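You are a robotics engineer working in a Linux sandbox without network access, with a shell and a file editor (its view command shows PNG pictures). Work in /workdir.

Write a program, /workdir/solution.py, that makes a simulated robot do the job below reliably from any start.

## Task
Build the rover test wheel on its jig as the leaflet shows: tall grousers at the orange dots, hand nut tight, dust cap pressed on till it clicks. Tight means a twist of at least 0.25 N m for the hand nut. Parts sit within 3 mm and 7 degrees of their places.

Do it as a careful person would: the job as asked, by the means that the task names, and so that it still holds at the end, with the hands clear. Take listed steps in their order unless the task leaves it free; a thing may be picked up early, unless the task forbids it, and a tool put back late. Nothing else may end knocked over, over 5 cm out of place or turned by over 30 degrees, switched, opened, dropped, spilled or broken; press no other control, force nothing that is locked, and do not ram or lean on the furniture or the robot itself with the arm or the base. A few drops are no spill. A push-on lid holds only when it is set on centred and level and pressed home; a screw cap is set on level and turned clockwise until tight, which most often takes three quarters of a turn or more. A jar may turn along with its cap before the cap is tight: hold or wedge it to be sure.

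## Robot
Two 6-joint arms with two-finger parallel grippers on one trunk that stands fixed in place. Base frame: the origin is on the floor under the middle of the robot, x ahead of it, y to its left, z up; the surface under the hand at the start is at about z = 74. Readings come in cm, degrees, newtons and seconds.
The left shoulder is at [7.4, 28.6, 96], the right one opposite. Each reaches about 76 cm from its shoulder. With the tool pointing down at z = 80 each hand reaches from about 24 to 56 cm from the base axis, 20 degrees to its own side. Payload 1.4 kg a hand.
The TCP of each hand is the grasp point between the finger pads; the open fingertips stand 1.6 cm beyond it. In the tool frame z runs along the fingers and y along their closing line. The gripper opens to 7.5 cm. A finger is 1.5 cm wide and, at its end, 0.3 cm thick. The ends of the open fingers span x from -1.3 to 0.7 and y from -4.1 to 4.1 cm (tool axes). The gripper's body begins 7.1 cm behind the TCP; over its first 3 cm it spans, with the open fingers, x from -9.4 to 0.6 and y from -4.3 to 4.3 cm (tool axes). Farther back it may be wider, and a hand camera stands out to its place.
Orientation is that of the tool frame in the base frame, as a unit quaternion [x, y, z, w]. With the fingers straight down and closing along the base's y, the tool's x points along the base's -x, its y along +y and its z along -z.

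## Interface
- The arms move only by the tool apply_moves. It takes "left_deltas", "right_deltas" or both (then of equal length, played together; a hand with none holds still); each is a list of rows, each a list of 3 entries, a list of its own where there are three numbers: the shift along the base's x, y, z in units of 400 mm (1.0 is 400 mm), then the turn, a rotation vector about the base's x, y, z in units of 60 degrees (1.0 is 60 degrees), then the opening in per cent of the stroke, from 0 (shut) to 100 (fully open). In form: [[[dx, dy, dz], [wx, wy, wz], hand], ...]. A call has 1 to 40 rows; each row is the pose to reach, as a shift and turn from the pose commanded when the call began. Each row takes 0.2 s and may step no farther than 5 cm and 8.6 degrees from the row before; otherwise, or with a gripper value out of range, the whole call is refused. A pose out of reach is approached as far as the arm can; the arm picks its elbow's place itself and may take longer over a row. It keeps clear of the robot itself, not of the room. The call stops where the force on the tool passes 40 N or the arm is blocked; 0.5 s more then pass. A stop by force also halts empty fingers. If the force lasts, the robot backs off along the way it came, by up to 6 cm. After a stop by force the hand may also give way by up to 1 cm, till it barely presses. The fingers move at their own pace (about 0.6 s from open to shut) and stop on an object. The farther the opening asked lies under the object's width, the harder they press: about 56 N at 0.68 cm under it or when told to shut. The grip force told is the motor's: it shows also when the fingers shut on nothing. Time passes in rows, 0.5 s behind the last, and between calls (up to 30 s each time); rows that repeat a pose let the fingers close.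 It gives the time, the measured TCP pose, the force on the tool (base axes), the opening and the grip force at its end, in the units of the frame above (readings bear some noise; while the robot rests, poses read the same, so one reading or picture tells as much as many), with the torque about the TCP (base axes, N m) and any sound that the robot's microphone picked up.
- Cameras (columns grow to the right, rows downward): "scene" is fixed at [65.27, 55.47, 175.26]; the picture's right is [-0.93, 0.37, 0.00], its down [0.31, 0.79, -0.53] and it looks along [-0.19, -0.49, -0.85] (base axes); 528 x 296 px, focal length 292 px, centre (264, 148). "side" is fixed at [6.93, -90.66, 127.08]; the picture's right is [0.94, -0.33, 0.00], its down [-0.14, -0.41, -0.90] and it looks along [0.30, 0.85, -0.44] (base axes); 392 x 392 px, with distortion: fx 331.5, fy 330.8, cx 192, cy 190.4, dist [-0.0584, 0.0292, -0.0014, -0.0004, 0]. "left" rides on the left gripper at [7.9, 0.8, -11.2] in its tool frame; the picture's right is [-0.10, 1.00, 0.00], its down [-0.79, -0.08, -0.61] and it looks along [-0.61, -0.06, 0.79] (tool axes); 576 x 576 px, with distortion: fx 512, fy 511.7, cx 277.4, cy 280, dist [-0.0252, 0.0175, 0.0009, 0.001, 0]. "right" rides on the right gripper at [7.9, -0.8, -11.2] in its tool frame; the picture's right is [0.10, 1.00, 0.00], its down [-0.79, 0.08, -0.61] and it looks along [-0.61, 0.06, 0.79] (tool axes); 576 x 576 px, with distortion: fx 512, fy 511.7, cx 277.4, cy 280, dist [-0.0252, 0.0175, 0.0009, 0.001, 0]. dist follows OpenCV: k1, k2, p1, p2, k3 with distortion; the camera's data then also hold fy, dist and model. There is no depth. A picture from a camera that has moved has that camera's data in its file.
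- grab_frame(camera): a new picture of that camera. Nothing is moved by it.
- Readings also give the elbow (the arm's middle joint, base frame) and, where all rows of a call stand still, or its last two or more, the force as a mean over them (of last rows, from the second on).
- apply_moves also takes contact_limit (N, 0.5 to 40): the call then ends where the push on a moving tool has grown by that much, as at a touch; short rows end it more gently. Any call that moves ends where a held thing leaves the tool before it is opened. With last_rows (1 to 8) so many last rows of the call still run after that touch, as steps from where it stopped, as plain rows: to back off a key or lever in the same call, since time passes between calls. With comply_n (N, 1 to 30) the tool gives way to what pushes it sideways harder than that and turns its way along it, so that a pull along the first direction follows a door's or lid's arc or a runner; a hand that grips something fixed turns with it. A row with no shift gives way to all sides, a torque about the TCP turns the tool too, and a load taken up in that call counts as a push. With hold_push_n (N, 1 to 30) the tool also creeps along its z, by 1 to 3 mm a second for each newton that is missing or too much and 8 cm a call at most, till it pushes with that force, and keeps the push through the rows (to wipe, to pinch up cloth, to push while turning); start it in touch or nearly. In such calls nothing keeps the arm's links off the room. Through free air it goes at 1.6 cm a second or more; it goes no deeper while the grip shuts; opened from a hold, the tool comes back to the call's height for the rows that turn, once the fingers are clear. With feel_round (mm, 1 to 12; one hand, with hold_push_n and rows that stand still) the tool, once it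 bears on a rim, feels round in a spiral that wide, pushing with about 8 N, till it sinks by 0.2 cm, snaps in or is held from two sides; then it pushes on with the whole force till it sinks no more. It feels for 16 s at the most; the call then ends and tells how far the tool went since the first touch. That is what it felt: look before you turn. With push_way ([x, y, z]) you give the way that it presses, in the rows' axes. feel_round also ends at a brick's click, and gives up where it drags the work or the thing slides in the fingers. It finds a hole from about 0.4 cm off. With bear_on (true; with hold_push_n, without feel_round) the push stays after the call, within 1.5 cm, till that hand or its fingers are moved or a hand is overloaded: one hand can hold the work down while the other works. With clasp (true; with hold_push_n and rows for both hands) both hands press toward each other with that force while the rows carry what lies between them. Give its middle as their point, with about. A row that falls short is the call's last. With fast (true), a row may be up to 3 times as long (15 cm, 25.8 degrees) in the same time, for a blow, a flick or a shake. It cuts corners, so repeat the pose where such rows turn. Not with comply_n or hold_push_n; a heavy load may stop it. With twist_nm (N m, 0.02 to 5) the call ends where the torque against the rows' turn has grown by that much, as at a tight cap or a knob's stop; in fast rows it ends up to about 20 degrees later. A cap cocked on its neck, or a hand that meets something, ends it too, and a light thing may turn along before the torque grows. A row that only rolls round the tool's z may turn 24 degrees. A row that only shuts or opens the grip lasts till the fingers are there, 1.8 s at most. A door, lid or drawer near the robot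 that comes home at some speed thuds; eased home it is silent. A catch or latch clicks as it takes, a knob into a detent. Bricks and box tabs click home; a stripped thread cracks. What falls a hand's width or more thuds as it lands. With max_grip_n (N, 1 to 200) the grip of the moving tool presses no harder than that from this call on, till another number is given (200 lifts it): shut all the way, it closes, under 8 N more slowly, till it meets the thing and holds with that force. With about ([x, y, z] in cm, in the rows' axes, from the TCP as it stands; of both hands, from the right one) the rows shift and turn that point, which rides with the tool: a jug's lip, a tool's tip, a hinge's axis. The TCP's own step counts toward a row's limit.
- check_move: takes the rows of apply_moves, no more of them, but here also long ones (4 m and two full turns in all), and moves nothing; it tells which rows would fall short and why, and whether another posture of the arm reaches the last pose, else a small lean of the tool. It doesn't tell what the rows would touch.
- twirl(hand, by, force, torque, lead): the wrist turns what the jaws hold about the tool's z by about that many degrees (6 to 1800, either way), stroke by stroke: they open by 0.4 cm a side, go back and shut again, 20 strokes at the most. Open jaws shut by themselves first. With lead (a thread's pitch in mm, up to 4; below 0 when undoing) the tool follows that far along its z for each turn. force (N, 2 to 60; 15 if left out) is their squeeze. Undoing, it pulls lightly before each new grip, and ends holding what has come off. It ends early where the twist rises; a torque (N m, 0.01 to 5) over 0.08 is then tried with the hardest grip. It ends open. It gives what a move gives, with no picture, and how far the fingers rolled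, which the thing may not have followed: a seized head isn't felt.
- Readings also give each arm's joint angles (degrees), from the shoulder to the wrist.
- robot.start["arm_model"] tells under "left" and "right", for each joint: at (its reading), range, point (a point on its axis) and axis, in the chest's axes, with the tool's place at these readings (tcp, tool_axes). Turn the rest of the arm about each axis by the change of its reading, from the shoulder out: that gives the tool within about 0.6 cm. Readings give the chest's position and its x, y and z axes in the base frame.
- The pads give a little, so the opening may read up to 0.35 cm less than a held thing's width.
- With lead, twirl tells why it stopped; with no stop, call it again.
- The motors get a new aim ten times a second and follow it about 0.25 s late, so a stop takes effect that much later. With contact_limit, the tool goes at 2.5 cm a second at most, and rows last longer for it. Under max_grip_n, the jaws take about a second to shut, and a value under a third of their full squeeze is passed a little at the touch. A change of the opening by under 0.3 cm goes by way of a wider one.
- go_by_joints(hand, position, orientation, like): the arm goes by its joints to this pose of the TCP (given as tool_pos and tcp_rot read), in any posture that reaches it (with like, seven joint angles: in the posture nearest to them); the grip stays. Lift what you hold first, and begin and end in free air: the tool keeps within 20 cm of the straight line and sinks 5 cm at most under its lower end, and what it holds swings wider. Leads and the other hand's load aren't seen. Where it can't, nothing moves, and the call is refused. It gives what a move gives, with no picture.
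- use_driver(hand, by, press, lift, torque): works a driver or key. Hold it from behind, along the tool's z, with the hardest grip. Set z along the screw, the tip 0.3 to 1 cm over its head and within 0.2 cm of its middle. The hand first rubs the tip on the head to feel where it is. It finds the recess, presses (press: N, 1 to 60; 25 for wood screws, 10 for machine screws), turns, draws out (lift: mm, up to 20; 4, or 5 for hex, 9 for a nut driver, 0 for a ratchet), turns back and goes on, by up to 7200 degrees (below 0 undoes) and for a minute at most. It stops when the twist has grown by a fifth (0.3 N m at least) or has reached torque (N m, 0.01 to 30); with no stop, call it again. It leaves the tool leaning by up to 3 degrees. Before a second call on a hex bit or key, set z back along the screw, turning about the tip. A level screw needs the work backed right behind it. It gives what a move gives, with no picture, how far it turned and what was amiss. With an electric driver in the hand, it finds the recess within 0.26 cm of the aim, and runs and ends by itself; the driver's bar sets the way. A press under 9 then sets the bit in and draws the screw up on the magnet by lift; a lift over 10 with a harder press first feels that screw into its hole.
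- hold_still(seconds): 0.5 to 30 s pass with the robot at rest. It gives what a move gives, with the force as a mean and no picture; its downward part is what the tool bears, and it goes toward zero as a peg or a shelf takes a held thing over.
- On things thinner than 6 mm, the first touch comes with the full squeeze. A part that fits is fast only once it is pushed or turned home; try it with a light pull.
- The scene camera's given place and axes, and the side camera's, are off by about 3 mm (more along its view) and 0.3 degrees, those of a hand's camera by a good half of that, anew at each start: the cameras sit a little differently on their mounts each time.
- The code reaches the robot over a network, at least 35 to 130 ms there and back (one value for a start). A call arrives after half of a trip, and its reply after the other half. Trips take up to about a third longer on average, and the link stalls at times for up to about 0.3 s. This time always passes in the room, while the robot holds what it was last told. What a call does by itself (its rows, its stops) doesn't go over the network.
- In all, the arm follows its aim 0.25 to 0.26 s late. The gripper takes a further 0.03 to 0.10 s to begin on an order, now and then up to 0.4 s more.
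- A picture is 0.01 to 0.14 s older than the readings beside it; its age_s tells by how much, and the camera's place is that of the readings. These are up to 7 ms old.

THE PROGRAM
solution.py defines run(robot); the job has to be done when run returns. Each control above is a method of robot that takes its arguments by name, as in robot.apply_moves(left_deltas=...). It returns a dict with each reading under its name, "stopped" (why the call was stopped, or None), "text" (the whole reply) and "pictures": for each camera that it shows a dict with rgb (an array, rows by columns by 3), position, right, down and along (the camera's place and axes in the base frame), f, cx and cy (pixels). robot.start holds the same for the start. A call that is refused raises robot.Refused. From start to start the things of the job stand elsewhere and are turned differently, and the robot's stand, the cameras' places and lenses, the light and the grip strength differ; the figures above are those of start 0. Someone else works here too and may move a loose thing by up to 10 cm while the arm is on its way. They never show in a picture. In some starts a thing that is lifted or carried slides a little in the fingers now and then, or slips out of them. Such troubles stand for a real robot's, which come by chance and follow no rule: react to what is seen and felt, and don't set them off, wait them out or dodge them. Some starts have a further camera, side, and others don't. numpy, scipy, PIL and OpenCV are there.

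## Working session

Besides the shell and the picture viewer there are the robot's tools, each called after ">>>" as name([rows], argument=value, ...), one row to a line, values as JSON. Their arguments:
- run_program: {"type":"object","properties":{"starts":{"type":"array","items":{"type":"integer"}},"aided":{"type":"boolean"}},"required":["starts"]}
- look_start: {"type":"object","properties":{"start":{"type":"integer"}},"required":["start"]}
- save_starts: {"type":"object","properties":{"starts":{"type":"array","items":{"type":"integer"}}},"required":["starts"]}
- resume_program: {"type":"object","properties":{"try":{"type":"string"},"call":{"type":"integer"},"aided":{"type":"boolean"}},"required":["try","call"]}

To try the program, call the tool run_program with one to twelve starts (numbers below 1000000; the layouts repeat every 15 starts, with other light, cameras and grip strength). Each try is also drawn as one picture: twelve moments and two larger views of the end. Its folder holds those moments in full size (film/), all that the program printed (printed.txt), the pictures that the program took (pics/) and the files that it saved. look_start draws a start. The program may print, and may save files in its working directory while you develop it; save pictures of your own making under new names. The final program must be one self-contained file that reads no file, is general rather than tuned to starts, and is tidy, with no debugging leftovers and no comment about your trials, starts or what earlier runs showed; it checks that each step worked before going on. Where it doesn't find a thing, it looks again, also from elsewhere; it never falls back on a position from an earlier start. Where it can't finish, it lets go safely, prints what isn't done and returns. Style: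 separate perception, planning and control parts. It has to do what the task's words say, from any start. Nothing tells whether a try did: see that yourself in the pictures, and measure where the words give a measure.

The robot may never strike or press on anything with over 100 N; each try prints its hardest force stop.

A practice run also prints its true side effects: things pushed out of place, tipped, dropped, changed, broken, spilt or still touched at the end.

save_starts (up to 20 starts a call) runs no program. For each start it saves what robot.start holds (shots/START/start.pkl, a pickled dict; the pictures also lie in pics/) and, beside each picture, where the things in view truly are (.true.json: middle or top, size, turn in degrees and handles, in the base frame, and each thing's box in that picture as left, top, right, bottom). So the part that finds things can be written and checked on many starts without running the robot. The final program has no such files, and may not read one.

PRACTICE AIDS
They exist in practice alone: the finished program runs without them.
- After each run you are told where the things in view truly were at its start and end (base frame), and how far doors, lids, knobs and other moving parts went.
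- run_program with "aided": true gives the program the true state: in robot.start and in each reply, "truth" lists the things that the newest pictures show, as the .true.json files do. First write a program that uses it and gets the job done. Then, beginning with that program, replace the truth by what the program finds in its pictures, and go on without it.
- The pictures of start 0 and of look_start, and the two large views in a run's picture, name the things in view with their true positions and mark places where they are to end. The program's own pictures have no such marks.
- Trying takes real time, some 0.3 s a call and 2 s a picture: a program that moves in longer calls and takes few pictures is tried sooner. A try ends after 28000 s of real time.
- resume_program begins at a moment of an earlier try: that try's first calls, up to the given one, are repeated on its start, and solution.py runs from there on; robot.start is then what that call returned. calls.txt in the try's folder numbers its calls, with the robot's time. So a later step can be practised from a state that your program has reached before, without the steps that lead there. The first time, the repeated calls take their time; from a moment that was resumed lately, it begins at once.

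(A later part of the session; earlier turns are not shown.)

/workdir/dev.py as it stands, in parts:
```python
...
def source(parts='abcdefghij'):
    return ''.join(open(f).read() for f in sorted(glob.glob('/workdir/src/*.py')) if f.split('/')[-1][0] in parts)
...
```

```bash
cd /workdir; cat src/g_control.py; cat dev.py; cat devtail.py
```

```text
# ======================================================================================
# Control
# ======================================================================================

class Stopped(Trouble):
    """The robot ended a move early."""


class Link:
    """The connection to the robot, with its latest readings and all that it has heard."""

    def __init__(self, robot):
        self.robot, self.readings, self.sounds = robot, dict(robot.start), []

    def call(self, name, **arguments):
        try:
            reply = getattr(self.robot, name)(**arguments)
        except self.robot.Refused as refusal:
            raise Trouble(f"the robot refused: {refusal}") from refusal
        self.readings.update(reply)
        self.sounds += re.findall(r"\w+", str(reply.get("heard") or ""))
        return reply

    @property
    def clicked(self):
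        """Whether something has clicked home and not popped off again."""
        sounds = [sound for sound in self.sounds if sound in ("click", "snap", "pop")]
        return bool(sounds) and sounds[-1] != "pop"

    def picture(self, camera):
        return self.call("grab_frame", camera=camera)["pictures"][camera]


class Arm:
    """Moves one arm to true poses, in spite of its reading errors, its friction and its softness.

    Each joint is a spring between its command and its place. The command leads the joint by the
    friction, on the side toward which it moves, and by the sag under the load. A move ends with a
    run-up in which every joint turns the same way as in the descent that may follow.
    """

    COMPLIANCE = np.array([0.72, 0.72, 0.72, 5.7, 5.7, 5.7])
    FRICTION = np.array([0.15, 0.38, 0.25, 0.25, 0.3, 0.17])
    RUN_UP, RUN_UP_HEIGHT = np.array([0.55, 0.3, 0.0, 0.0, 0.5, 0.5]), 0.6
    EASING = (0.0, 0.0, 0.2, 0.45, 0.68, 0.86, 0.96, 1.0)
    ROW_LENGTH, ROW_TURN, MOST_ROWS = 4.2, 7.5, 40

    def __init__(self, link, side, calibration):
        self.link, self.side, self.calibration = link, side, calibration
        self.chain = calibration.chains[side]
        self.command, self.aim, self.ways = self.joints, self.joints, np.zeros(6)
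        self.asked_opening, self.held, self.bearing, self.pressing = STROKE, None, False, 0.0
        picture = link.robot.start["pictures"][side]
        self.camera = inv(self.pose_as_read) @ View(picture).pose
        self.first_view = HandView(picture, side, self.joints, self.camera, STROKE, self.load)

    def reading(self, name):
        return self.link.readings[f"{self.side}_{name}"]

    @property
    def pose_as_read(self):
        return pose_from(Rotation.from_quat(self.reading("tcp_rot")).as_matrix(), self.reading("tool_pos"))

    @property
    def joints(self):
        return self.chain.inverse(self.pose_as_read)

    @property
    def opening(self):
        return float(self.reading("grip_width"))

    @property
    def load(self):
        """Where, in the tool frame, the hand bears a weight, and that weight less what it presses down with."""
        if not self.held:
            return PAD, -self.pressing
        return self.held.middle, 9.81 * self.held.shape.weight * self.bearing - self.pressing

    @property
    def tool(self):
        return self.tool_at(self.joints)

    def tool_at(self, joints):
        return self.calibration.tool(self.side, joints, self.load)

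    def joints_for(self, tool):
        return self.calibration.joints(self.side, tool, self.load)

    def reachable(self, tools):
        joints = self.joints_for(np.asarray(tools))
        if self.chain.slack(joints).min() < 0.5:
            raise Trouble(f"a pose is out of the {self.side} arm's reach")
        return joints

    def look(self):
        """A picture from the hand's camera, placed as well as is known."""
        view = HandView(self.link.picture(self.side), self.side, self.joints, self.camera, self.opening, self.load)
        self.calibration.move_on(self.side, view.joints)
        self.calibration.place(view)
        return view

    # ----- rows

    def efforts(self, path, lengths, turn_limit):
        """How many rows each step of a path of joints takes."""
        poses = self.chain.forward(path)
        steps = inv(poses[:-1]) @ poses[1:]
        turns = Rotation.from_matrix(steps[:, :3, :3]).magnitude() / RAD
        return np.maximum(norm(steps[:, :3, 3], axis=1) / lengths, turns / turn_limit)

    def timed(self, path, lengths):
        """Rows along a path of joints, no longer than the lengths given for its points."""
        lengths = np.broadcast_to(np.minimum(lengths, self.ROW_LENGTH), len(path))[1:]
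        efforts = np.maximum(self.efforts(path, lengths, np.minimum(self.ROW_TURN, 3 * lengths)),
                             np.abs(np.diff(path, axis=0)).max(1) / 10)
        total = np.append(0, np.cumsum(efforts + 1e-9))
        marks = np.linspace(0, total[-1], 1 + math.ceil(total[-1]))[1:]
        return list(np.transpose([np.interp(marks, total, column) for column in path.T]))

    def straight(self, start, end, step):
        """Rows along a straight line of the tool, the last step shorter."""
        way = max(distance(start, end), norm(offset(inv(start) @ end)[3:]) / 6)
        count = max(1, math.ceil(way / step))
        shares = [(k + 1) / count for k in range(count - 1)] + ([1 - 0.3 / count] if way > 0.8 else []) + [1.0]
        return list(self.reachable([blend(start, end, share) for share in shares]))

    def lead(self, joints):
        point, weight = self.load
        return self.ways * self.FRICTION + self.COMPLIANCE * self.chain.torques(joints, point, (0, 0, weight))

    def send(self, commands, opening=None, **options):
        """Sends joint commands as rows. Gives why the robot stopped, or None."""
        path = np.vstack([self.command, commands])
        counts = np.ceil(self.efforts(path, 4.8, 8.3) + 1e-9).astype(int)
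        commands = np.vstack([np.linspace(a, b, count + 1)[1:] for a, b, count in zip(path, path[1:], counts)])
        self.asked_opening = self.asked_opening if opening is None else float(np.clip(opening, 0, STROKE))
        for first in range(0, len(commands), self.MOST_ROWS):
            some = commands[first:first + self.MOST_ROWS]
            start, poses = self.chain.forward(self.command), self.chain.forward(some)
            turns = Rotation.from_matrix(poses[:, :3, :3] @ start[:3, :3].T).as_rotvec(degrees=True)
            rows = [[((pose - start)[:3, 3] / 40).tolist(), (spin / 60).tolist(), 100 * self.asked_opening / STROKE]
                    for pose, spin in zip(poses, turns)]
            reply = self.link.call("apply_moves", **{f"{self.side}_deltas": rows}, **options)
            self.command = some[-1]
            stopped = reply["stopped"] or ("out of reach" if "out of reach" in reply["text"] else None)
            if stopped:
                self.command, self.aim, self.pressing = self.joints, self.joints, 0.0
                self.held = None if "left the tool" in stopped else self.held
                return stopped
        return None

    def follow(self, rows, opening=None, trust=1.0, **options):
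        """Takes the joints through the rows. In free air, what is missed at the end is trusted to last."""
        commands = []
        for row in rows:
            self.ways = np.where(np.abs(row - self.aim) > 0.03, np.sign(row - self.aim), self.ways)
            self.aim = row
            commands.append(row + self.lead(row))
        stopped = self.send(commands, opening, **options)
        if stopped:
            raise Stopped(f"the {self.side} arm was stopped: {stopped}")
        self.command = self.command + trust * (self.joints - self.aim)

    # ----- moves

    def go(self, goal, path=None, lengths=2.0, opening=None, onward=(), trust=1.0):
        """Goes along the path, if one is given, to the goal joints, and on through the onward ones."""
        down = self.chain.inverse(shift(z=-0.2) @ self.chain.forward(goal)) - goal
        start = goal - down * self.RUN_UP_HEIGHT / 0.2 - np.where(down < -0.002, -1, 1) * self.RUN_UP
        path = np.linspace(self.joints, goal, 5) if path is None else path
        rows = self.timed(path + (start - goal) * np.linspace(0, 1, len(path))[:, None] ** 3, lengths)
        rows += [start + share * (goal - start) for share in self.EASING[2 * bool(len(onward)):]]
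        self.follow(rows + list(onward), opening, trust)

    def slide(self, tool, step, trust=0.0, **options):
        """Moves the aim straight to a tool pose, whatever the tool meets."""
        self.follow(self.straight(self.tool_at(self.aim), tool, step), trust=trust, **options)

    def lift(self, height, opening=None):
        """Goes straight up, as far as the arm reaches."""
        tool = self.tool
        joints = self.joints_for(np.array([shift(z=z) @ tool for z in np.linspace(0, height, 8)]))
        joints = joints[np.cumprod(self.chain.slack(joints) > 1) > 0]
        if len(joints) > 1:
            self.follow(self.timed(joints, np.linspace(0.6, 3.0, len(joints))), opening, trust=0.5)

    def set_opening(self, opening, **options):
        self.send([self.command], opening, **options)

    def press(self, force):
        """Presses straight down with a force, or stops pressing. Tells whether it got that far."""
        commands = []
        for self.pressing in np.linspace(self.pressing, force, 2 + int(abs(force - self.pressing) / 2))[1:]:
            commands.append(self.aim + self.lead(self.aim))
        return not self.send(commands)

    def twist(self, point):
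        """The torque (N m) with which the hand turns clockwise about an upright line through the point."""
        lever = (self.tool[:3, 3] - point) / 100
        return self.reading("ft_torque")[Z] + np.cross(lever, self.reading("ft_force"))[Z]

    def set_bearing(self, bearing):
        """Takes the held part's weight over, or hands it over, with the tool where it is."""
        self.bearing = bearing
        self.follow([self.joints] * 2, trust=0.0)
import glob,pickle,sys
def source(parts='abcdefghij'):
    return ''.join(open(f).read() for f in sorted(glob.glob('/workdir/src/*.py')) if f.split('/')[-1][0] in parts)
def load(g,parts='abcdefghij'):
    open('/tmp/_all.py','w').write(source(parts)); exec(compile(source(parts),'/tmp/_all.py','exec'),g)
    g['np'].set_printoptions(precision=2,suppress=True,linewidth=170)
def start(s): return pickle.load(open(f'/workdir/shots/{s}/start.pkl','rb'))
def overlay(g,view,things,size=400,pad=10,others=(),box=None):
    import numpy as np, cv2
    P=[];F=[]
    for t in things:
        pts,found,n,sg,seen=g['match_edges'](view,t,[*view.hand,*others],2)
        u=view.project(g['transform'](t.pose,pts)); P.append(u); F.append(np.nan_to_num(np.linalg.norm(found-u,axis=1),nan=9)<1)
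    P=np.vstack(P) if P else np.zeros((0,2)); F=np.concatenate(F) if F else []
    if box is not None: c,h=np.array(box[:2],float),box[2]
    elif len(P): c=(P.min(0)+P.max(0))/2; h=(P.max(0)-P.min(0)).max()/2+pad
    else: c,h=np.array([288,288.]),288
    z=size/(2*h); M=np.array([[z,0,size/2-z*c[0]],[0,z,size/2-z*c[1]]])
    im=cv2.warpAffine((255*(np.clip(view.image[:,:,::-1],0,255)/255)**.8).astype('uint8'),M,(size,size),flags=cv2.INTER_CUBIC)
    for u,f in zip(P,F): cv2.circle(im,tuple(np.round((M@np.r_[u,1])*16).astype(int).tolist()),16,(0,255,0) if f else (255,0,255),-1,cv2.LINE_AA,4)
    return im
def build(main=None):
    s=source()
    if main is None: s=s.replace('def run(robot):','def main(robot):')
    else: s=s.replace('def run(robot):','def _run(robot):')+'\n'+open(main).read()
    open('/workdir/solution.py','w').write(s+open('/workdir/devtail.py').read())
class Done(BaseException): pass
class Replay:
    """plays a recorded run back"""
    class Refused(Exception): pass
    def __init__(s,run,upto=10**9):
        s.start,s.log=pickle.load(open(f'/workdir/runs/{run}/log.pkl','rb')); s.k=0; s.upto=upto
        s.pics=[f for f in sorted(glob.glob(f'/workdir/runs/{run}/pics/*.png'),key=lambda f:int(f.split('/')[-1].split('_')[0])) if not f.split('/')[-1].startswith('000_')]; s.p=0
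    def __getattr__(s,name):
        def call(**kw):
            import cv2,copy
            if s.k>=min(len(s.log),s.upto): raise Done()
            n,k,r=s.log[s.k]
            if n!=name: print('replay diverges at',s.k,n,name); raise Done()
            s.k+=1; r=copy.deepcopy(r)
            for c,p in r['pictures'].items():
                assert c in s.pics[s.p]; p['rgb']=cv2.imread(s.pics[s.p])[:,:,::-1].copy(); s.p+=1
            return r
        return call
def load_dev(g,main=None):
    s=source().replace('def run(robot):','def main(robot):' if main is None else 'def _run(robot):')+('\n'+open(main).read() if main else '')+open('/workdir/devtail.py').read()
    open('/tmp/_all.py','w').write(s); g['ECHO']=True; exec(compile(s,'/tmp/_all.py','exec'),g)
def truth(s):
    import json
    T={}
    for f in glob.glob(f'/workdir/shots/{s%15}/pics/*.true.json'):
        for t in json.load(open(f))['things']: T[(t['name'],tuple(t['centre']))]=t
    return list(T.values())
class Fake:
    """kinematic stand-in: no physics, start pictures only"""
    class Refused(Exception): pass
    def __init__(s,g,st): s.g=g; s.start=st; s.r=dict(st); s.t=0; s.rows=0
    def apply_moves(s,**kw):
        g=s.g; np=g['np']; R=g['Rotation']
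        for side in ('left','right'):
            rows=kw.get(side+'_deltas')
            if rows:
                P=np.array([[0,0,0]]+[r[0] for r in rows])*40; W=R.from_rotvec(np.array([[0,0,0]]+[r[1] for r in rows])*60,degrees=True)
                assert len(rows)<=40 and np.linalg.norm(np.diff(P,axis=0),axis=1).max()<=5 and np.degrees((W[1:]*W[:-1].inv()).magnitude()).max()<=8.6,(np.diff(P,axis=0),np.degrees((W[1:]*W[:-1].inv()).magnitude()))
                s.r[side+'_tool_pos']=list(s.r[side+'_tool_pos']+P[-1]); s.r[side+'_tcp_rot']=list((W[-1]*R.from_quat(s.r[side+'_tcp_rot'])).as_quat()); s.r[side+'_grip_width']=rows[-1][2]*.075
                s.t+=.2*len(rows)+.6
        return dict(s.r,stopped=None,text='',time=s.t,pictures={})
    def grab_frame(s,camera): return dict(pictures={camera:s.start['pictures'][camera]},text='',stopped=None)
def restore(g,start,L):
    """bench, eyes, view and held part of a saved look"""
    S={s.name:s for s in g['STEPS']}
    cal=g['Calibration'](start,L['jig']); cal.state,cal.covariance,cal.seen_at=L['cal'][0].copy(),L['cal'][1].copy(),dict(L['cal'][2])
    b=g['Bench'](L['jig']); T=lambda t:g['Thing'](S[t[0]],t[1].copy(),t[2])
    b.mounted=[T(t) for t in L['mounted']]; b.loose=[T(t) for t in L['loose']]
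    v=g['HandView'](L['picture'],L['side'],L['joints'],L['camera'],L['opening'],L['load']); v.set_tool(L['tool'])
    return g['Eyes'](cal,b),v,L['held'] and T(L['held'])
def looks(run): return pickle.load(open(f'/workdir/runs/{run}/looks.pkl','rb'))


# ---------------------------------------------------------------- development only
import pickle, time, traceback
np.set_printoptions(precision=2, suppress=True, linewidth=170)
LOG = []
def note(*a):
    s = ' '.join(f'{x:.2f}' if isinstance(x, float) else str(x) for x in a)
    s = f'[{len(LOG)} t{LOG[-1][2].get("time", 0) if LOG else 0:.0f} cpu{time.process_time():.0f}] ' + s
    if globals().get('ECHO'): print(s)
    else: open('notes.txt', 'a').write(s + '\n')
class Logged:
    def __init__(s, robot):
        s.robot, s.start, s.Refused, s.t = robot, robot.start, robot.Refused, 0
    def __getattr__(s, name):
        def call(**kw):
            r = getattr(s.robot, name)(**kw); s.t = r.get('time', s.t)
            slim = dict(r, time=s.t, pictures={c: {k: v for k, v in p.items() if k != 'rgb'} for c, p in r.get('pictures', {}).items()})
            LOG.append((name, kw, slim))
            if r.get('stopped') or 'out of reach' in r['text']: note('STOP', r.get('stopped'), [l for l in r['text'].split('\n') if 'out of reach' in l][:1])
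            snd = [l for l in r['text'].split('\n') if any(w in l for w in ('sound', 'heard', 'click', 'thud', 'crack'))]
            if snd: note('SOUND', snd)
            return r
        return call
def truly(job, arm, goal):
    T = job.link.readings.get('truth')
    if not T: return
    sh = arm.held.shape; mine = transform(arm.tool @ arm.held.pose, [sh.middle])[0]; want = transform(goal, [sh.middle])[0]
    t = [t for t in T if sh.name in t['name']]
    if not t: return
    t = min(t, key=lambda t: norm(mine - t['centre'])); j = job.bench.jig.pose[:3, 3]
    hub = np.array([min((45.5, 50.5, 55.5), key=lambda x: abs(x - j[0])), min((-6.8, -1.8, 3.2, 8.2), key=lambda y: abs(y - j[1])), 75])
    rel = (t['centre'] - hub) - (mine - j)
    if sh in GROUSERS:
        d = [t for t in T if t['name'] == 'wheel drum']
        if not d: return
        a = d[0]['yaw'] + 18; a += 36 * round(wrap(math.degrees(math.atan2(*(want - j)[1::-1])) - a) / 36)
        rel = (t['centre'] - transform(shift(*d[0]['centre'][:2], 75) @ turn(Z, a), [(7.975 + sh.middle[0], 0, want[2] - 75)])[0]) - (mine - want)
    note('  TRUE-mine', goal[:3, :3].T @ rel, 'z', t['centre'][2], 'tilt', t['tilt'], 'cam', unit(goal[:3, :3].T @ (mine - (arm.tool @ arm.camera)[:3, 3])))
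SNAPS = {}
def snapshot(job):
    th = lambda t: t and (t.shape.name, t.pose.copy(), t.seat)
    c, b = job.calibration, job.bench
    SNAPS[len(LOG)] = dict(cal=(c.state.copy(), c.covariance.copy(), dict(c.seen_at)), mounted=[th(t) for t in b.mounted], loose=[th(t) for t in b.loose],
        empty={s.name: [STEPS[s].index(x) for x in v] for s, v in job.empty.items()},
        arms=[(a.command, a.aim, a.ways, a.camera, a.asked_opening, th(a.held), a.bearing) for a in job.arms])
def resumed(robot, run, call):
    start, _ = pickle.load(open(f'/workdir/runs/{run}/log.pkl', 'rb')); snap = pickle.load(open(f'/workdir/runs/{run}/snaps.pkl', 'rb'))[call]
    now, robot.start = robot.start, start
    job = Job(robot); job.link.readings.update(now)
    S = {s.name: s for s in STEPS}; T = lambda t: t and Thing(S[t[0]], t[1].copy(), t[2])
    c, b = job.calibration, job.bench
    c.state, c.covariance, c.seen_at = snap['cal']
    b.mounted, b.loose = [T(t) for t in snap['mounted']], [T(t) for t in snap['loose']]
    job.eyes.reseat(); job.empty = {S[n]: [STEPS[S[n]][k] for k in v] for n, v in snap['empty'].items()}
    for a, v in zip(job.arms, snap['arms']):
        a.command, a.aim, a.ways, a.camera, a.asked_opening, held, a.bearing = v; a.held = T(held)
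    return job
def hooked(pick):
    def call(job, move):
        snapshot(job); note('snap', len(LOG)); r = pick(job, move); snapshot(job); return r
    return call
Job.pick = hooked(Job.pick)
def run(robot):
    logged = Logged(robot)
    try: main(logged)
    except Exception: print(traceback.format_exc()[-900:]); note(traceback.format_exc())
    finally:
        if not globals().get('ECHO'): pickle.dump((logged.start, LOG), open('log.pkl', 'wb')); pickle.dump(SNAPS, open('snaps.pkl', 'wb'))
```

```bash
cd /workdir; cat >> dev.py <<'EOF'
def clean_source():
    import re, ast
    lines=[l for l in source().split('\n') if not re.match(r'\s*(note\(|if count < 2: truly\()',l)]
    tree=ast.parse('\n'.join(lines))
    for h in ast.walk(tree):
        if isinstance(h,ast.ExceptHandler) and h.name and not any(isinstance(n,ast.Name) and n.id==h.name for n in ast.walk(h)):
            lines[h.lineno-1]=lines[h.lineno-1].replace(' as '+h.name,'')
    return '\n'.join(lines)
def build_clean(): open('/workdir/solution.py','w').write(clean_source())
EOF
python -c "import dev; dev.build_clean()"; python -m py_compile solution.py; grep -n "note\|truly\|truth" solution.py; wc solution.py; cat src/a_geometry.py src/b_robot.py
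```

```text
890:# Perception: where the hands truly are
950:        """The joint readings at which the tool is truly at this pose."""
  2689  16053 136798 solution.py
"""Builds the rover test wheel on its jig.

The parts of this file: geometry, models, perception, planning, control and the task.
Lengths are in cm and angles in degrees; poses are 4x4 matrices in the base frame.
"""
import contextlib
import itertools
import math
import re

import cv2
import numpy as np
from scipy.linalg import block_diag
from scipy.optimize import linear_sum_assignment
from scipy.spatial import ConvexHull
from scipy.spatial.transform import Rotation


class Trouble(Exception):
    """A step did not work out."""


# ======================================================================================
# Geometry
# ======================================================================================

X, Y, Z = 0, 1, 2
RAD = math.pi / 180
inv = np.linalg.inv
norm = np.linalg.norm


def shift(x=0.0, y=0.0, z=0.0):
    pose = np.eye(4)
    pose[:3, 3] = x, y, z
    return pose


def turn(axis, angle):
    """The turn about a coordinate axis; an array of angles gives an array of poses."""
    angle = np.asarray(angle, float) * RAD
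    pose = np.tile(np.eye(4), angle.shape + (1, 1))
    i, j = (axis + 1) % 3, (axis + 2) % 3
    pose[..., i, i] = pose[..., j, j] = np.cos(angle)
    pose[..., j, i] = np.sin(angle)
    pose[..., i, j] = -np.sin(angle)
    return pose


def pose_from(rotation, position):
    pose = shift(*position)
    pose[:3, :3] = rotation
    return pose


def nudge(vector):
    """The pose of a shift and a rotation vector."""
    return pose_from(Rotation.from_rotvec(vector[3:], degrees=True).as_matrix(), vector[:3])


def offset(pose):
    """The shift and the rotation vector of a pose."""
    return np.r_[pose[:3, 3], Rotation.from_matrix(pose[:3, :3]).as_rotvec(degrees=True)]


def transform(pose, points):
    return np.asarray(points) @ np.swapaxes(pose[..., :3, :3], -1, -2) + pose[..., None, :3, 3]


def skew(v):
    return np.array([[0, -v[2], v[1]], [v[2], 0, -v[0]], [-v[1], v[0], 0]])


def adjoint(pose):
    """Carries a nudge in the pose's own frame over to its parent's frame."""
    rotation = pose[:3, :3]
    return np.block([[rotation, skew(pose[:3, 3]) @ rotation * RAD], [np.zeros((3, 3)), rotation]])


def unit(vectors):
    return vectors / np.maximum(norm(vectors, axis=-1, keepdims=True), 1e-9)


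def wrap(angle, period=360.0):
    return (angle + period / 2) % period - period / 2


def yaw_of(pose):
    return math.degrees(math.atan2(pose[1, 0], pose[0, 0]))


def tilt_of(pose):
    return math.degrees(math.acos(np.clip(pose[2, 2], -1, 1)))


def distance(a, b):
    return float(norm(a[:3, 3] - b[:3, 3]))


def blend(a, b, share):
    """The pose that lies the given share of the way from a to b."""
    return a @ nudge(share * offset(inv(a) @ b))


class Convex:
    """A convex solid, given by its corners."""

    def __init__(self, corners):
        self.corners = np.array(corners, float)
        self.planes = np.unique(ConvexHull(self.corners).equations.round(4), axis=0)

    def distance(self, points):
        return (points @ self.planes[:, :3].T + self.planes[:, 3]).max(-1)

    def hides(self, points, eye, margin):
        """Which points lie behind or in the solid, grown by the margin, as seen from the eye."""
        height = points @ self.planes[:, :3].T + self.planes[:, 3] - margin
        rate = (eye - points) @ self.planes[:, :3].T
        crossing = -height / np.where(np.abs(rate) < 1e-9, 1e-9, rate)
        enters = np.where(rate < 0, crossing, 0).max(1)
        leaves = np.where(rate >= 0, crossing, 1).min(1)
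        return np.maximum(enters, 0) < np.minimum(leaves, 1)

    def moved(self, pose):
        return Convex(transform(pose, self.corners))


def box(xs, ys, zs):
    return Convex(list(itertools.product(xs, ys, zs)))


def polygon(radius, z, count):
    """The corners of a regular polygon, one of whose sides faces along x."""
    angles = (np.arange(count) + 0.5) * 2 * math.pi / count
    return np.c_[radius * np.cos(angles), radius * np.sin(angles), np.full(count, z)]


def prism(levels, count=24):
    """A solid through regular polygons, each given as (radius, z)."""
    return Convex(np.vstack([polygon(radius, z, count) for radius, z in levels]))


def line(a, b, count):
    """Points along an edge, each with the edge's direction."""
    a, b = np.array(a, float), np.array(b, float)
    shares = (np.arange(count) + 1) / (count + 1)
    return np.c_[a + shares[:, None] * (b - a), np.tile(unit(b - a), (count, 1))]


def arc(radius, z, count, start=0.0, end=360.0):
    """Points along an arc about the z axis, each with the arc's direction."""
    angles = (start + (end - start) * (np.arange(count) + 0.5) / count) * RAD
    way = np.sign(end - start)
    cos, sin = np.cos(angles), np.sin(angles)
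    return np.c_[radius * cos, radius * sin, np.full(count, z), -way * sin, way * cos, 0 * angles]


def moved_edge(pose, edge):
    return np.c_[transform(pose, edge[:, :3]), edge[:, 3:6] @ pose[:3, :3].T]


def around(count, *edges):
    """The edges, repeated evenly round the z axis."""
    return np.vstack([moved_edge(turn(Z, 360 * k / count), np.vstack(edges)) for k in range(count)])


# ======================================================================================
# Models: the robot
# ======================================================================================

SIDES = {"left": 1, "right": -1}
STROKE = 7.5
DOWN = turn(Y, 180)


class Kinematics:
    """An arm's chain. Its joints: swing, shoulder, elbow, wrist pitch, wrist yaw and roll."""

    AXES = (Z, Y, Y, Y, Z, X)
    LINKS = (shift(), shift(x=2.0), shift(z=26.4), shift(24.5, 0, 6.0), shift(x=7.4), shift())
    TOOL = shift(16.6, 0, -4.4) @ turn(Y, 90)
    LOW = np.array([-148, -88, -88, -88, -88, -118.0])
    HIGH = np.array([148, 118, 85, 88, 88, 118.0])
    STRETCHED = -90 + math.degrees(math.atan2(6.0, 24.5))

    def __init__(self, side, readings):
        chest = Rotation.from_matrix(np.transpose(readings["chest axes"])).as_matrix()
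        self.base = pose_from(chest, readings["chest position"]) @ shift(6, 30 * SIDES[side], 0)

    def frames(self, joints):
        """The frames of the six joints and of the tool."""
        pose, frames = self.base, []
        for k, (link, axis) in enumerate(zip(self.LINKS, self.AXES)):
            pose = pose @ link @ turn(axis, joints[..., k])
            frames.append(pose)
        return frames + [pose @ self.TOOL]

    def forward(self, joints):
        return self.frames(joints)[-1]

    def inverse(self, tool):
        """The joints for tool poses, with the elbow up; NaN where the arm is too short."""
        wrist = inv(self.base) @ tool @ inv(self.TOOL)
        swing = np.arctan2(wrist[..., 1, 3], wrist[..., 0, 3]) / RAD
        wrist = turn(Z, -swing) @ wrist
        pitch = np.arctan2(-wrist[..., 2, 0], wrist[..., 0, 0]) / RAD
        yaw = np.arcsin(np.clip(wrist[..., 1, 0], -1, 1)) / RAD
        roll = np.arctan2(-wrist[..., 1, 2], wrist[..., 1, 1]) / RAD
        ahead = wrist[..., 0, 3] - self.LINKS[1][0, 3] - self.LINKS[4][0, 3] * np.cos(pitch * RAD)
        above = wrist[..., 2, 3] + self.LINKS[4][0, 3] * np.sin(pitch * RAD)
        upper, fore = norm(self.LINKS[2][:3, 3]), norm(self.LINKS[3][:3, 3])
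        cos = (ahead ** 2 + above ** 2 - upper ** 2 - fore ** 2) / (2 * upper * fore)
        bend = np.arccos(np.where(np.abs(cos) <= 1, cos, np.nan))
        shoulder = (np.arctan2(ahead, above) - np.arctan2(fore * np.sin(bend), upper + fore * cos)) / RAD
        elbow = bend / RAD + self.STRETCHED
        return np.stack([swing, shoulder, elbow, wrap(pitch - shoulder - elbow), yaw, roll], -1)

    def slack(self, joints):
        """How far the joints are from their limits and from a stretched arm."""
        low = np.maximum(self.LOW, [-180, -180, self.STRETCHED + 12, -180, -180, -180])
        return np.nan_to_num(np.minimum(joints - low, self.HIGH - joints).min(-1), nan=-90.0)

    def jacobian(self, joints):
        """The tool's nudge, in its own frame, for a degree of each joint."""
        *frames, tool = self.frames(joints)
        return np.transpose([adjoint(inv(tool) @ f)[:, 3 + axis] for f, axis in zip(frames, self.AXES)])

    def torques(self, joints, point, force):
        """The torque (N m) on each joint of a force (N) that acts at a point of the tool frame."""
        *frames, tool = self.frames(joints)
        return moments(frames, tool @ shift(*point), force)

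    def gravity(self, joints, load):
        """The torque on each joint of the arm's weight and of a load, given as its place and weight."""
        *frames, tool = self.frames(joints)
        weights = ((frames[2], 14.7, 1), (frames[3], 6.9, 2), (frames[4], 4.4, 3),
                   (tool @ shift(-4.0, 0, -11), 9.8, 5), (tool @ shift(*load[0]), load[1], 5))
        return sum(moments(frames, place, (0, 0, -weight)) * (np.arange(6) <= last) for place, weight, last in weights)


def moments(frames, place, force):
    return np.stack([(np.cross((place - frame)[..., :3, 3], force) * frame[..., :3, axis]).sum(-1)
                     for frame, axis in zip(frames, Kinematics.AXES)], -1) / 100


# A finger, level by level from its tip: tool z, tool x of its slanted edge, thickness.
FINGER = ((1.6, -0.55, 0.25), (0.0, -1.9, 0.45), (-1.3, -3.0, 0.65), (-3.6, -5.1, 1.55),
          (-5.3, -9.2, 2.2), (-7.0, -9.4, 2.2))
FINGER_FRONT = 0.65
PAD = np.array([-0.15, 0.0, 0.85])


def finger_solids(sign):
    """The finger on one side, with its pad in the plane y = 0."""
    rings = [[(x, sign * y, z) for x in (back, FINGER_FRONT) for y in (0, thickness)]
             for z, back, thickness in FINGER]
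    return [Convex(a + b) for a, b in zip(rings, rings[1:])]


def balls(a, b, radius):
    """A row of spheres (x, y, z, radius) from a to b."""
    count = 1 + math.ceil(norm(np.subtract(b, a)) / max(1.3 * radius, 0.5))
    return np.c_[np.linspace(a, b, count), np.full(count, radius)]


def finger_balls():
    levels = np.array(FINGER)[::-1]
    rows = []
    for z in (1.45, 0.9, 0.3, -0.4, -1.3, -2.3, -3.4, -4.7, -6.1):
        back, thickness = (np.interp(z, levels[:, 0], levels[:, k]) for k in (1, 2))
        radius = thickness / 2
        rows.append(balls((back + radius, radius, z), (FINGER_FRONT - radius, radius, z), radius))
    return np.vstack(rows)


FINGER_SOLIDS = {sign: finger_solids(sign) for sign in (1, -1)}
FINGER_BALLS = finger_balls()
BODY_BALLS = np.vstack([balls((x, -3, -8.4), (x, 3, -8.4), 1.5) for x in (-8, -5.6, -3.2, -0.8)]
                       + [balls((-4.4, 0, -11), (-4.4, 0, -19), 3.1), balls((0, 0, -12.4), (7, 0, -12), 1.0),
                          balls((8.7, -0.8, -11.8), (8.7, 0.8, -11.8), 1.8)])
LINK_BALLS = {1: balls((0, 0, 0), (0, 0, 26.4), 4.2), 2: balls((0, 0, 6), (24.5, 0, 6), 3.6),
              3: np.vstack([balls((7.4, 0, 4), (7.4, 0, 7.5), 3.3), balls((0, 0, 0), (2, 0, 4), 3.4)])}


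HAND_BALLS = np.vstack([FINGER_BALLS, FINGER_BALLS * (1, -1, 1, 1), BODY_BALLS])
HAND_SLIDES = np.repeat([0.5, -0.5, 0.0], [len(FINGER_BALLS), len(FINGER_BALLS), len(BODY_BALLS)])
```

```bash
cd /workdir; cat src/c_parts.py
```

```text
# ======================================================================================
# Models: the parts
# ======================================================================================

TABLE_Z, MAT_Z = 74.0, 75.0


class Shape:
    """What a kind of part looks like and how much room it takes.

    Each edge is a pair: the picture feature that is higher on the edge's left, and points
    along the edge. A small part is also known by its outline, in its colour if it has one.
    """

    def __init__(self, name, solids, edges=(), outline=None, period=0.0, lying=(), weight=0.0, bore=None):
        self.name, self.solids, self.edges = name, solids, list(edges)
        self.outline, self.colour = outline, None if outline == "any" else outline
        self.period, self.weight, self.bore = period, weight, bore
        self.corners = np.vstack([solid.corners for solid in solids])
        self.low, self.high = self.corners.min(0), self.corners.max(0)
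        self.middle = (self.low + self.high) / 2
        self.radius = norm(self.corners - self.middle, axis=1).max()
        if period == 360:
            self.symmetries = turn(X, [0, 180])
        else:
            self.symmetries = turn(Z, np.arange(0, 360, period or 15))
        self.stances = [shift(z=-transform(pose, self.corners)[:, 2].min()) @ pose
                        for pose in (np.eye(4), *lying)]

    def stance_of(self, pose):
        """The number of the stance that is nearest to the pose."""
        ups = (pose @ self.symmetries)[:, 2, :3]
        return int(np.argmax([(ups @ stance[2, :3]).max() for stance in self.stances]))

    def rests(self, stance, step):
        """The poses, turn by turn, in which the part rests in a stance with its middle over the origin."""
        rest = self.stances[stance]
        rest = shift(*-transform(rest, [self.middle])[0, :2]) @ rest
        return turn(Z, np.arange(0, 360 if abs(rest[Z, Z]) < 0.9 else max(self.period, 1), step)) @ rest

    def turned_like(self, pose, like):
        """Of the poses in which the part looks as it does at this one, the nearest to another."""
        if not self.period:
            return pose @ turn(Z, yaw_of(inv(pose) @ like))
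        return max(pose @ self.symmetries, key=lambda twin: np.trace(like[:3, :3].T @ twin[:3, :3]))

    def distance(self, points):
        return np.min([solid.distance(points) for solid in self.solids], axis=0)

    def hides(self, points, eye, margin):
        return np.any([solid.hides(points, eye, margin) for solid in self.solids], axis=0)


def pentagon_edges(apothem, z, count):
    half = apothem * math.tan(36 * RAD)
    return around(5, line((apothem, -half, z), (apothem, half, z), count))


def pentagon(apothem, z):
    return apothem / math.cos(36 * RAD), z


def hole(edge):
    return edge * (1, 1, 1, -1, -1, -1)


def hoop(inner, outer, low, high, count):
    sector = Convex([(r * math.cos(a), r * math.sin(a), z) for r in (inner, outer)
                     for a in (0, 2 * math.pi / count) for z in (low, high)])
    return [sector.moved(turn(Z, 360 * k / count)) for k in range(count)]


def spokes(half_width, low, high, first):
    spoke = box((2.0, 7.7), (-half_width, half_width), (low, high))
    return [spoke.moved(turn(Z, first + 72 * k)) for k in range(5)]


def spoke_edges(half_width, z, first):
    sides = np.vstack([line((2.7, -half_width, z), (6.9, -half_width, z), 9),
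                       line((6.9, half_width, z), (2.7, half_width, z), 9)])
    return around(5, moved_edge(turn(Z, first), sides))


DISC_TOP, COLLAR_TOP, SHAFT_TOP, STUD_TOP = 1.2, 4.0, 9.96, 13.8
DRUM_HEIGHT, DRUM_HUB = 6.0, 3.0
GROUSER_HALF, HEAD_THICKNESS, HEAD_WIDTH, BLADE_WIDTH = 2.775, 0.35, 1.4, 0.4


def jig_shape():
    rim, apothem, shoulder = 8.0, 1.39, SHAFT_TOP - 0.39
    corner = pentagon(apothem, 0)[0] * np.array([math.cos(36 * RAD), math.sin(36 * RAD)])
    solids = [prism([(rim, 0), (rim, DISC_TOP)], 48), prism([(2.5, DISC_TOP), (2.5, COLLAR_TOP)]),
              prism([pentagon(apothem, COLLAR_TOP), pentagon(apothem, shoulder), pentagon(1.23, SHAFT_TOP)], 5),
              prism([(0.5, SHAFT_TOP), (0.5, STUD_TOP)], 12)]
    edges = [("any", arc(rim, DISC_TOP, 90)),
             ("bright", around(5, moved_edge(shift(x=6.2), arc(0.495, DISC_TOP + 0.24, 10)))),
             ("bright", arc(2.5, COLLAR_TOP, 40)),
             ("any", around(5, line((*corner, COLLAR_TOP), (*corner, shoulder), 8))),
             ("any", pentagon_edges(1.23, SHAFT_TOP, 5)), ("any", arc(0.4, STUD_TOP, 10))]
    return Shape("jig", solids, edges, period=72)


def holders_shape():
    """The row of slotted blocks on the mat, in the jig's frame."""
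    near, far, half, z = -16.6, -14.4, 1.1, 1.37
    side = [(far, half), (near, half), (near, 0.3), (-15.3, 0.3), (-15.3, 0.8), (-14.7, 0.8)]
    top = side + [(x, -y) for x, y in side[::-1]]
    foot = [((far, half), (near, half)), ((near, half), (near, 0.3))]
    foot += [((a[0], -a[1]), (b[0], -b[1])) for a, b in foot]
    edge = np.vstack([line((*a, level), (*b, level), round(2.4 * math.dist(a, b)))
                      for level, pairs in ((z, zip(top, top[1:] + top[:1])), (0, foot)) for a, b in pairs])
    places = [shift(y=sign * (10 + 5.5 * k)) for sign in (1, -1) for k in range(5)]
    return Shape("holders", [box((near, far), (-half, half), (0, z)).moved(place) for place in places],
                 [("any", np.vstack([moved_edge(place, edge) for place in places]))])


def drum_shape():
    outer, inner, z = 8.73, 7.6, DRUM_HEIGHT
    slot = [(outer, -0.25), (8.4, -0.25), (8.4, -0.75), (7.9, -0.75), (7.9, 0.75), (8.4, 0.75), (8.4, 0.25),
            (outer, 0.25)]
    slot_edges = [line((*a, z), (*b, z), n) for a, b, n in zip(slot, slot[1:], (1, 2, 2, 6, 2, 2, 1))]
    necks = [line((outer, -0.25, 0.6), (outer, -0.25, z), 5), line((outer, 0.25, z), (outer, 0.25, 0.6), 5)]
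    solids = (hoop(inner + 0.1, outer, 0, z, 20) + spokes(0.7, z - 1, z, 0)
              + [prism([(2.48, z - DRUM_HUB), (2.48, z)])])
    edges = [("bright", around(10, *slot_edges, arc(outer, z, 10, 4, 32))), ("bright", spoke_edges(0.7, z, 0)),
             ("bright", around(5, arc(2.48, z, 3, 25, 47), line((-inner, -1, z), (-inner, 1, z), 5))),
             ("bright", hole(pentagon_edges(1.43, z, 5))), ("any", around(10, *necks)),
             ("warm", around(5, moved_edge(shift(x=6.8), arc(0.51, z, 12))))]
    return Shape("wheel drum", solids, edges, period=72, weight=0.43)


def cover_shape():
    solids = hoop(7.55, 9.0, 0, 0.4, 20) + spokes(0.58, 0, 0.4, 36) + [prism([(2.38, 0), (2.38, 1.6)])]
    edges = [("any", arc(9.0, 0.4, 100)), ("any", around(5, arc(7.5, 0.4, 12, 26, -26))),
             ("any", spoke_edges(0.58, 0.4, 36)), ("any", arc(2.38, 1.6, 30)),
             ("any", hole(pentagon_edges(1.435, 1.6, 5)))]
    return Shape("wheel cover", solids, edges, period=72, weight=0.07)


def grouser_shape(name, length, colour):
    """A T-section: the back of its head is the plane x = 0, and its blade points along x."""
    def bar(back, front, width):
        ends = ((GROUSER_HALF, 0.1), (GROUSER_HALF - 0.16, 0.0))
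        return Convex([(x, y * (width / 2 - cut), sign * z) for z, cut in ends for sign in (1, -1)
                       for x in (back + cut, front - cut) for y in (1, -1)])

    lean = math.degrees(math.atan2((HEAD_WIDTH - BLADE_WIDTH) / 2, length - HEAD_THICKNESS))
    solids = [bar(0, HEAD_THICKNESS, HEAD_WIDTH), bar(0.1, length, BLADE_WIDTH)]
    return Shape(name, solids, outline=colour, period=360, weight=0.01,
                 lying=(turn(Y, -90), turn(Y, lean) @ turn(X, 90)))


ON_ITS_RIM, UPSIDE_DOWN = turn(Y, 90), turn(Y, 180)


def ring_shape(name, outline, radius, bore, height, chamfer, weight, boss=0.0, lying=()):
    """A turned part with chamfered rims. Up to the height of its boss it is only half as wide."""
    solids = [prism([(radius - chamfer, boss), (radius, boss + chamfer),
                     (radius, height - chamfer), (radius - chamfer, height)], 40)]
    solids += [prism([(radius / 2, 0), (radius / 2, boss)], 12)] if boss else []
    edges = [("any", arc(radius - chamfer, height, round(24 * radius))),
             ("bright", hole(arc(bore, height, round(16 + 12 * bore))))]
    return Shape(name, solids, edges, outline, lying=lying, weight=weight, bore=polygon(bore, height, 24))


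def cap_shape():
    """A short tube under a shallow dome."""
    radius, eaves = 1.0, 1.4
    solids = [prism([(radius - 0.03, 0), (radius, 0.03), (radius, eaves), (0.8, 1.57), (0.48, 1.7)], 40)]
    return Shape("dust cap", solids, [("any", arc(radius, eaves, 30))], "yellow", lying=(ON_ITS_RIM, UPSIDE_DOWN),
                 weight=0.005)


JIG, HOLDERS, DRUM, COVER = jig_shape(), holders_shape(), drum_shape(), cover_shape()
TALL = grouser_shape("tall grouser", 3.0, "orange")
SHORT = grouser_shape("short grouser", 2.1, "blue")
SPACER = ring_shape("hub spacer", "yellow", 2.47, 1.815, 1.6, 0.03, 0.05, lying=(ON_ITS_RIM,))
WASHER = ring_shape("washer", "any", 1.9, 0.68, 0.6, 0.045, 0.03)
NUT = ring_shape("hand nut", "red", 1.97, 0.53, 1.9, 0.035, 0.03, boss=0.55, lying=(ON_ITS_RIM, UPSIDE_DOWN))
CAP = cap_shape()
DOTS = Shape("orange dots", [prism([(0.9, DRUM_HEIGHT - 0.1), (0.9, DRUM_HEIGHT)], 12).moved(turn(Z, 72 * k) @ shift(6.8))
                             for k in range(5)])
GROUSERS = (TALL, SHORT)
# The wide parts, and the heights of the faces on which a fallen part may come to rest.
PERCHES = {JIG: DISC_TOP, DRUM: DRUM_HEIGHT, COVER: 0.4}
WASHER_POST = 1.0

# Heights of the parts' feet over the jig's foot when the wheel is built.
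SPACER_Z = COLLAR_TOP
DRUM_Z = SPACER_Z + SPACER.high[Z] + DRUM_HUB - DRUM_HEIGHT
COVER_Z = DRUM_Z + DRUM_HEIGHT
WASHER_Z = COVER_Z + COVER.high[Z]
NUT_Z = WASHER_Z + WASHER.high[Z]
CAP_Z = STUD_TOP - 0.9
THREAD_LENGTH, THREAD_PITCH = 0.85, 0.15
# A part that is measured to stand less than this over its seat is home.
SEATED = 0.35


def fingertips_shape():
    """The ends of the open fingers, in the tool frame, with the edges that the hand's camera sees."""
    y = STROKE / 2
    outline = [(0.7, y + 0.66, -1.25), (0.7, y + 0.24, 1.5), (0.55, y + 0.22, 1.66), (0.55, y + 0.02, 1.66),
               (-0.5, y, 1.66), (-1.85, y, 0.06), (-2.95, y, -1.25)]
    edge = np.vstack([line(a, b, n) for a, b, n in zip(outline, outline[1:], (20, 0, 5, 8, 10, 8))])
    edges = [("dark", edge), ("dark", hole(edge * (1, -1, 1, 1, -1, 1)))]
    return Shape("fingertips", [box((-1, 0), (-1, 1), (-6, -5))], edges)


FINGERTIPS = fingertips_shape()
FINGERS = {sign: Shape("finger", solids) for sign, solids in FINGER_SOLIDS.items()}


class Seat:
    """A part's place in the jig's frame, and the way there from above.

    Over that place, `entry` is the height at which the part meets its guide, `clear` the height at
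    which it may move sideways, and `drops` are the heights at which it may be let go. `play` is how
    far off it may be aimed.
    """

    def __init__(self, shape, pose, entry, clear, drops, play):
        self.shape, self.pose, self.play = shape, pose, play
        self.entry, self.clear, self.drops = entry, clear, drops


def axle_seat(shape, foot, entry, drops):
    return Seat(shape, shift(z=foot), entry - foot, STUD_TOP + 0.7 - foot, drops, 0.08 if entry == STUD_TOP else 0.2)


def slot_seat(shape, angle):
    pose = turn(Z, angle) @ shift(7.975, 0, DRUM_Z + 0.4 + GROUSER_HALF)
    return Seat(shape, pose, DRUM_HEIGHT - 0.4, DRUM_HEIGHT + 0.3, (2.4,), 0.08)


# The leaflet's steps. The drum's orange dots are on its spokes, which lie at multiples of 72 degrees.
STEPS = {SPACER: [axle_seat(SPACER, SPACER_Z, SHAFT_TOP, (0.1, 1.0, 2.0, 3.0))],
         DRUM: [axle_seat(DRUM, DRUM_Z, SHAFT_TOP + DRUM_HUB - DRUM_HEIGHT, (0.0,))],
         TALL: [slot_seat(TALL, 72 * k) for k in range(5)],
         SHORT: [slot_seat(SHORT, 72 * k + 36) for k in range(5)],
         COVER: [axle_seat(COVER, COVER_Z, SHAFT_TOP, (0.0,))],
         WASHER: [axle_seat(WASHER, WASHER_Z, STUD_TOP, (0.8,))],
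         NUT: [axle_seat(NUT, NUT_Z, STUD_TOP, (THREAD_LENGTH + 0.2,))],
         CAP: [axle_seat(CAP, CAP_Z, STUD_TOP, (0.2,))]}


class Thing:
    """A part at a pose. Once it is on the jig, `seat` is its place in the jig's frame."""

    def __init__(self, shape, pose, seat=None):
        self.shape, self.pose, self.seat = shape, pose, seat

    @property
    def middle(self):
        return transform(self.pose, [self.shape.middle])[0]

    def resembles(self, other):
        """Whether the other is a part of the same shape at about the same pose."""
        if other.shape is not self.shape or norm(other.middle - self.middle) > 2:
            return False
        return norm(offset(inv(other.pose) @ self.shape.turned_like(self.pose, other.pose))[3:]) < 12
```

>>> run_program(starts=[103,101], aided=false)

```text
start 103: the program ran to its end; ended at 933 s after 450 calls; force stops 0; side effects: none; picture: runs/024_start103/film.png
truly, at the start (base frame, cm): hub spacer middle [56.7, 12.3, 75.8], turned -92.0 degrees; wheel drum middle [52.0, 32.7, 78.0], turned -90.0 degrees; tall grouser middle [40.5, 11.6, 77.8], turned 54.0 degrees; short grouser middle [30.1, -8.7, 77.8], turned -47.0 degrees; tall grouser middle [33.8, 15.1, 77.8], turned 55.0 degrees; short grouser middle [44.8, -17.4, 77.8], turned -14.0 degrees; tall grouser middle [45.2, 20.6, 77.8], turned 174.0 degrees; short grouser middle [41.6, -21.2, 77.8], turned -51.0 degrees; tall grouser middle [38.6, 23.8, 77.8], turned 27.0 degrees; short grouser middle [25.3, -32.3, 75.0], turned -145.0 degrees; tall grouser middle [30.4, 28.9, 77.8], turned 150.0 degrees; short grouser middle [32.5, -32.7, 77.8], turned -5.0 degrees; wheel cover middle [48.2, -36.6, 75.8], turned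 -78.0 degrees; thick washer middle [58.0, -20.3, 76.3], turned -90.0 degrees; hand nut middle [49.5, -20.3, 75.9], turned 90.0 degrees; dust cap middle [48.4, 15.2, 75.8], turned 102.0 degrees
truly, at the end (base frame, cm): hub spacer middle [50.5, -1.7, 79.8], turned -106.0 degrees; wheel drum middle [50.5, -1.8, 80.6], turned -164.0 degrees; tall grouser middle [53.8, 7.1, 80.7], turned 70.0 degrees; short grouser middle [48.0, 6.9, 80.7], turned 106.0 degrees; tall grouser middle [60.0, -2.1, 80.7], turned -2.0 degrees; short grouser middle [47.5, -10.2, 80.7], turned -110.0 degrees; tall grouser middle [42.7, -7.0, 80.7], turned -146.0 degrees; short grouser middle [57.6, -7.3, 80.7], turned -38.0 degrees; tall grouser middle [53.1, -10.8, 80.7], turned -74.0 degrees; short grouser middle [58.0, 3.2, 80.7], turned 34.0 degrees; tall grouser middle [43.1, 4.1, 80.7], turned 142.0 degrees; short grouser middle [41.5, -1.4, 80.7], turned 178.0 degrees; wheel cover middle [50.5, -1.8, 84.4], turned -20.0 degrees; thick washer middle [50.5, -1.7, 85.4], turned -67.0 degrees; hand nut middle [50.5, -1.8, 86.7], turned 13.0 degrees; dust cap middle [50.5, -1.8, 88.7], turned 91.0 degrees
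The wheel is built: the hand nut bore 0.59 N m and the dust cap clicked.

start 101: the program ran to its end; ended at 905 s after 427 calls; force stops 0; side effects: none; picture: runs/024_start101/film.png
truly, at the start (base frame, cm): hub spacer middle [61.9, 19.0, 75.8], turned -169.0 degrees; wheel drum middle [57.0, 37.7, 78.0], turned -90.0 degrees; tall grouser middle [48.0, 17.3, 77.8], turned -129.0 degrees; short grouser middle [39.9, 0.9, 77.8], turned -142.0 degrees; tall grouser middle [34.6, 19.2, 77.8], turned -30.0 degrees; short grouser middle [37.1, -11.7, 77.8], turned 73.0 degrees; tall grouser middle [40.8, 26.6, 77.8], turned -30.0 degrees; short grouser middle [36.6, -16.9, 77.8], turned 16.0 degrees; tall grouser middle [36.5, 29.4, 77.8], turned -117.0 degrees; short grouser middle [32.6, -23.1, 76.8], turned -164.0 degrees; tall grouser middle [42.2, 45.9, 77.8], turned 90.0 degrees; short grouser middle [32.0, -27.6, 76.8], turned -78.0 degrees; wheel cover middle [56.7, -40.7, 75.8], turned -147.0 degrees; thick washer middle [63.0, -15.3, 76.3], turned -90.0 degrees; hand nut middle [54.5, -15.3, 75.9], turned 90.0 degrees; dust cap middle [51.5, 21.2, 75.8], turned 90.0 degrees
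truly, at the end (base frame, cm): hub spacer middle [55.6, 3.3, 79.8], turned 172.0 degrees; wheel drum middle [55.5, 3.2, 80.6], turned -164.0 degrees; tall grouser middle [47.6, -2.0, 80.7], turned -146.0 degrees; tall grouser middle [58.1, -5.9, 80.7], turned -74.0 degrees; short grouser middle [53.0, 11.9, 80.7], turned 106.0 degrees; tall grouser middle [64.9, 2.8, 80.7], turned -2.0 degrees; short grouser middle [63.0, 8.3, 80.7], turned 34.0 degrees; tall grouser middle [48.1, 9.1, 80.7], turned 142.0 degrees; short grouser middle [52.4, -5.3, 80.7], turned -110.0 degrees; tall grouser middle [58.8, 12.1, 80.7], turned 70.0 degrees; short grouser middle [62.6, -2.4, 80.7], turned -38.0 degrees; wheel cover middle [55.5, 3.2, 84.4], turned -93.0 degrees; thick washer middle [55.4, 3.3, 85.4], turned -82.0 degrees; hand nut middle [55.5, 3.2, 86.7], turned 14.0 degrees; dust cap middle [55.5, 3.2, 88.7], turned 65.0 degrees
The wheel is built: the hand nut bore 0.61 N m and the dust cap clicked.
```

```bash
cd /workdir; ls runs | tail -3; cp solution.py /tmp/solution_024_clean.py; cat runs/024_start103/printed.txt; cat final.py | head -40
```

```text
023_start6
024_start101
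024_start103
The wheel is built: the hand nut bore 0.59 N m and the dust cap clicked.
"""last truth of each seat in an aided run"""
import sys,pickle,numpy as np
for run in sys.argv[1:]:
    st,log=pickle.load(open(f'runs/{run}/log.pkl','rb'))
    seen={}
    hub=None
    for k,(n,kw,r) in enumerate(log):
        for t in r.get('truth') or []:
            if t['name']=='dust cap': cap=t
    hub=np.array(cap['centre'][:2])
    for k,(n,kw,r) in enumerate(log):
        for t in r.get('truth') or []:
            if 'grouser' in t['name']:
                d=np.array(t['centre'][:2])-hub
                if np.linalg.norm(d)<10 and abs(t['centre'][2]-80.75)<.3:
                    seen[round(np.degrees(np.arctan2(d[1],d[0]))/36)%10]=(t['name'][0],k,round(float(np.linalg.norm(d)),2),t['centre'][2])
    print(run,len(log),len(seen),[seen[a] for a in sorted(seen)])
```

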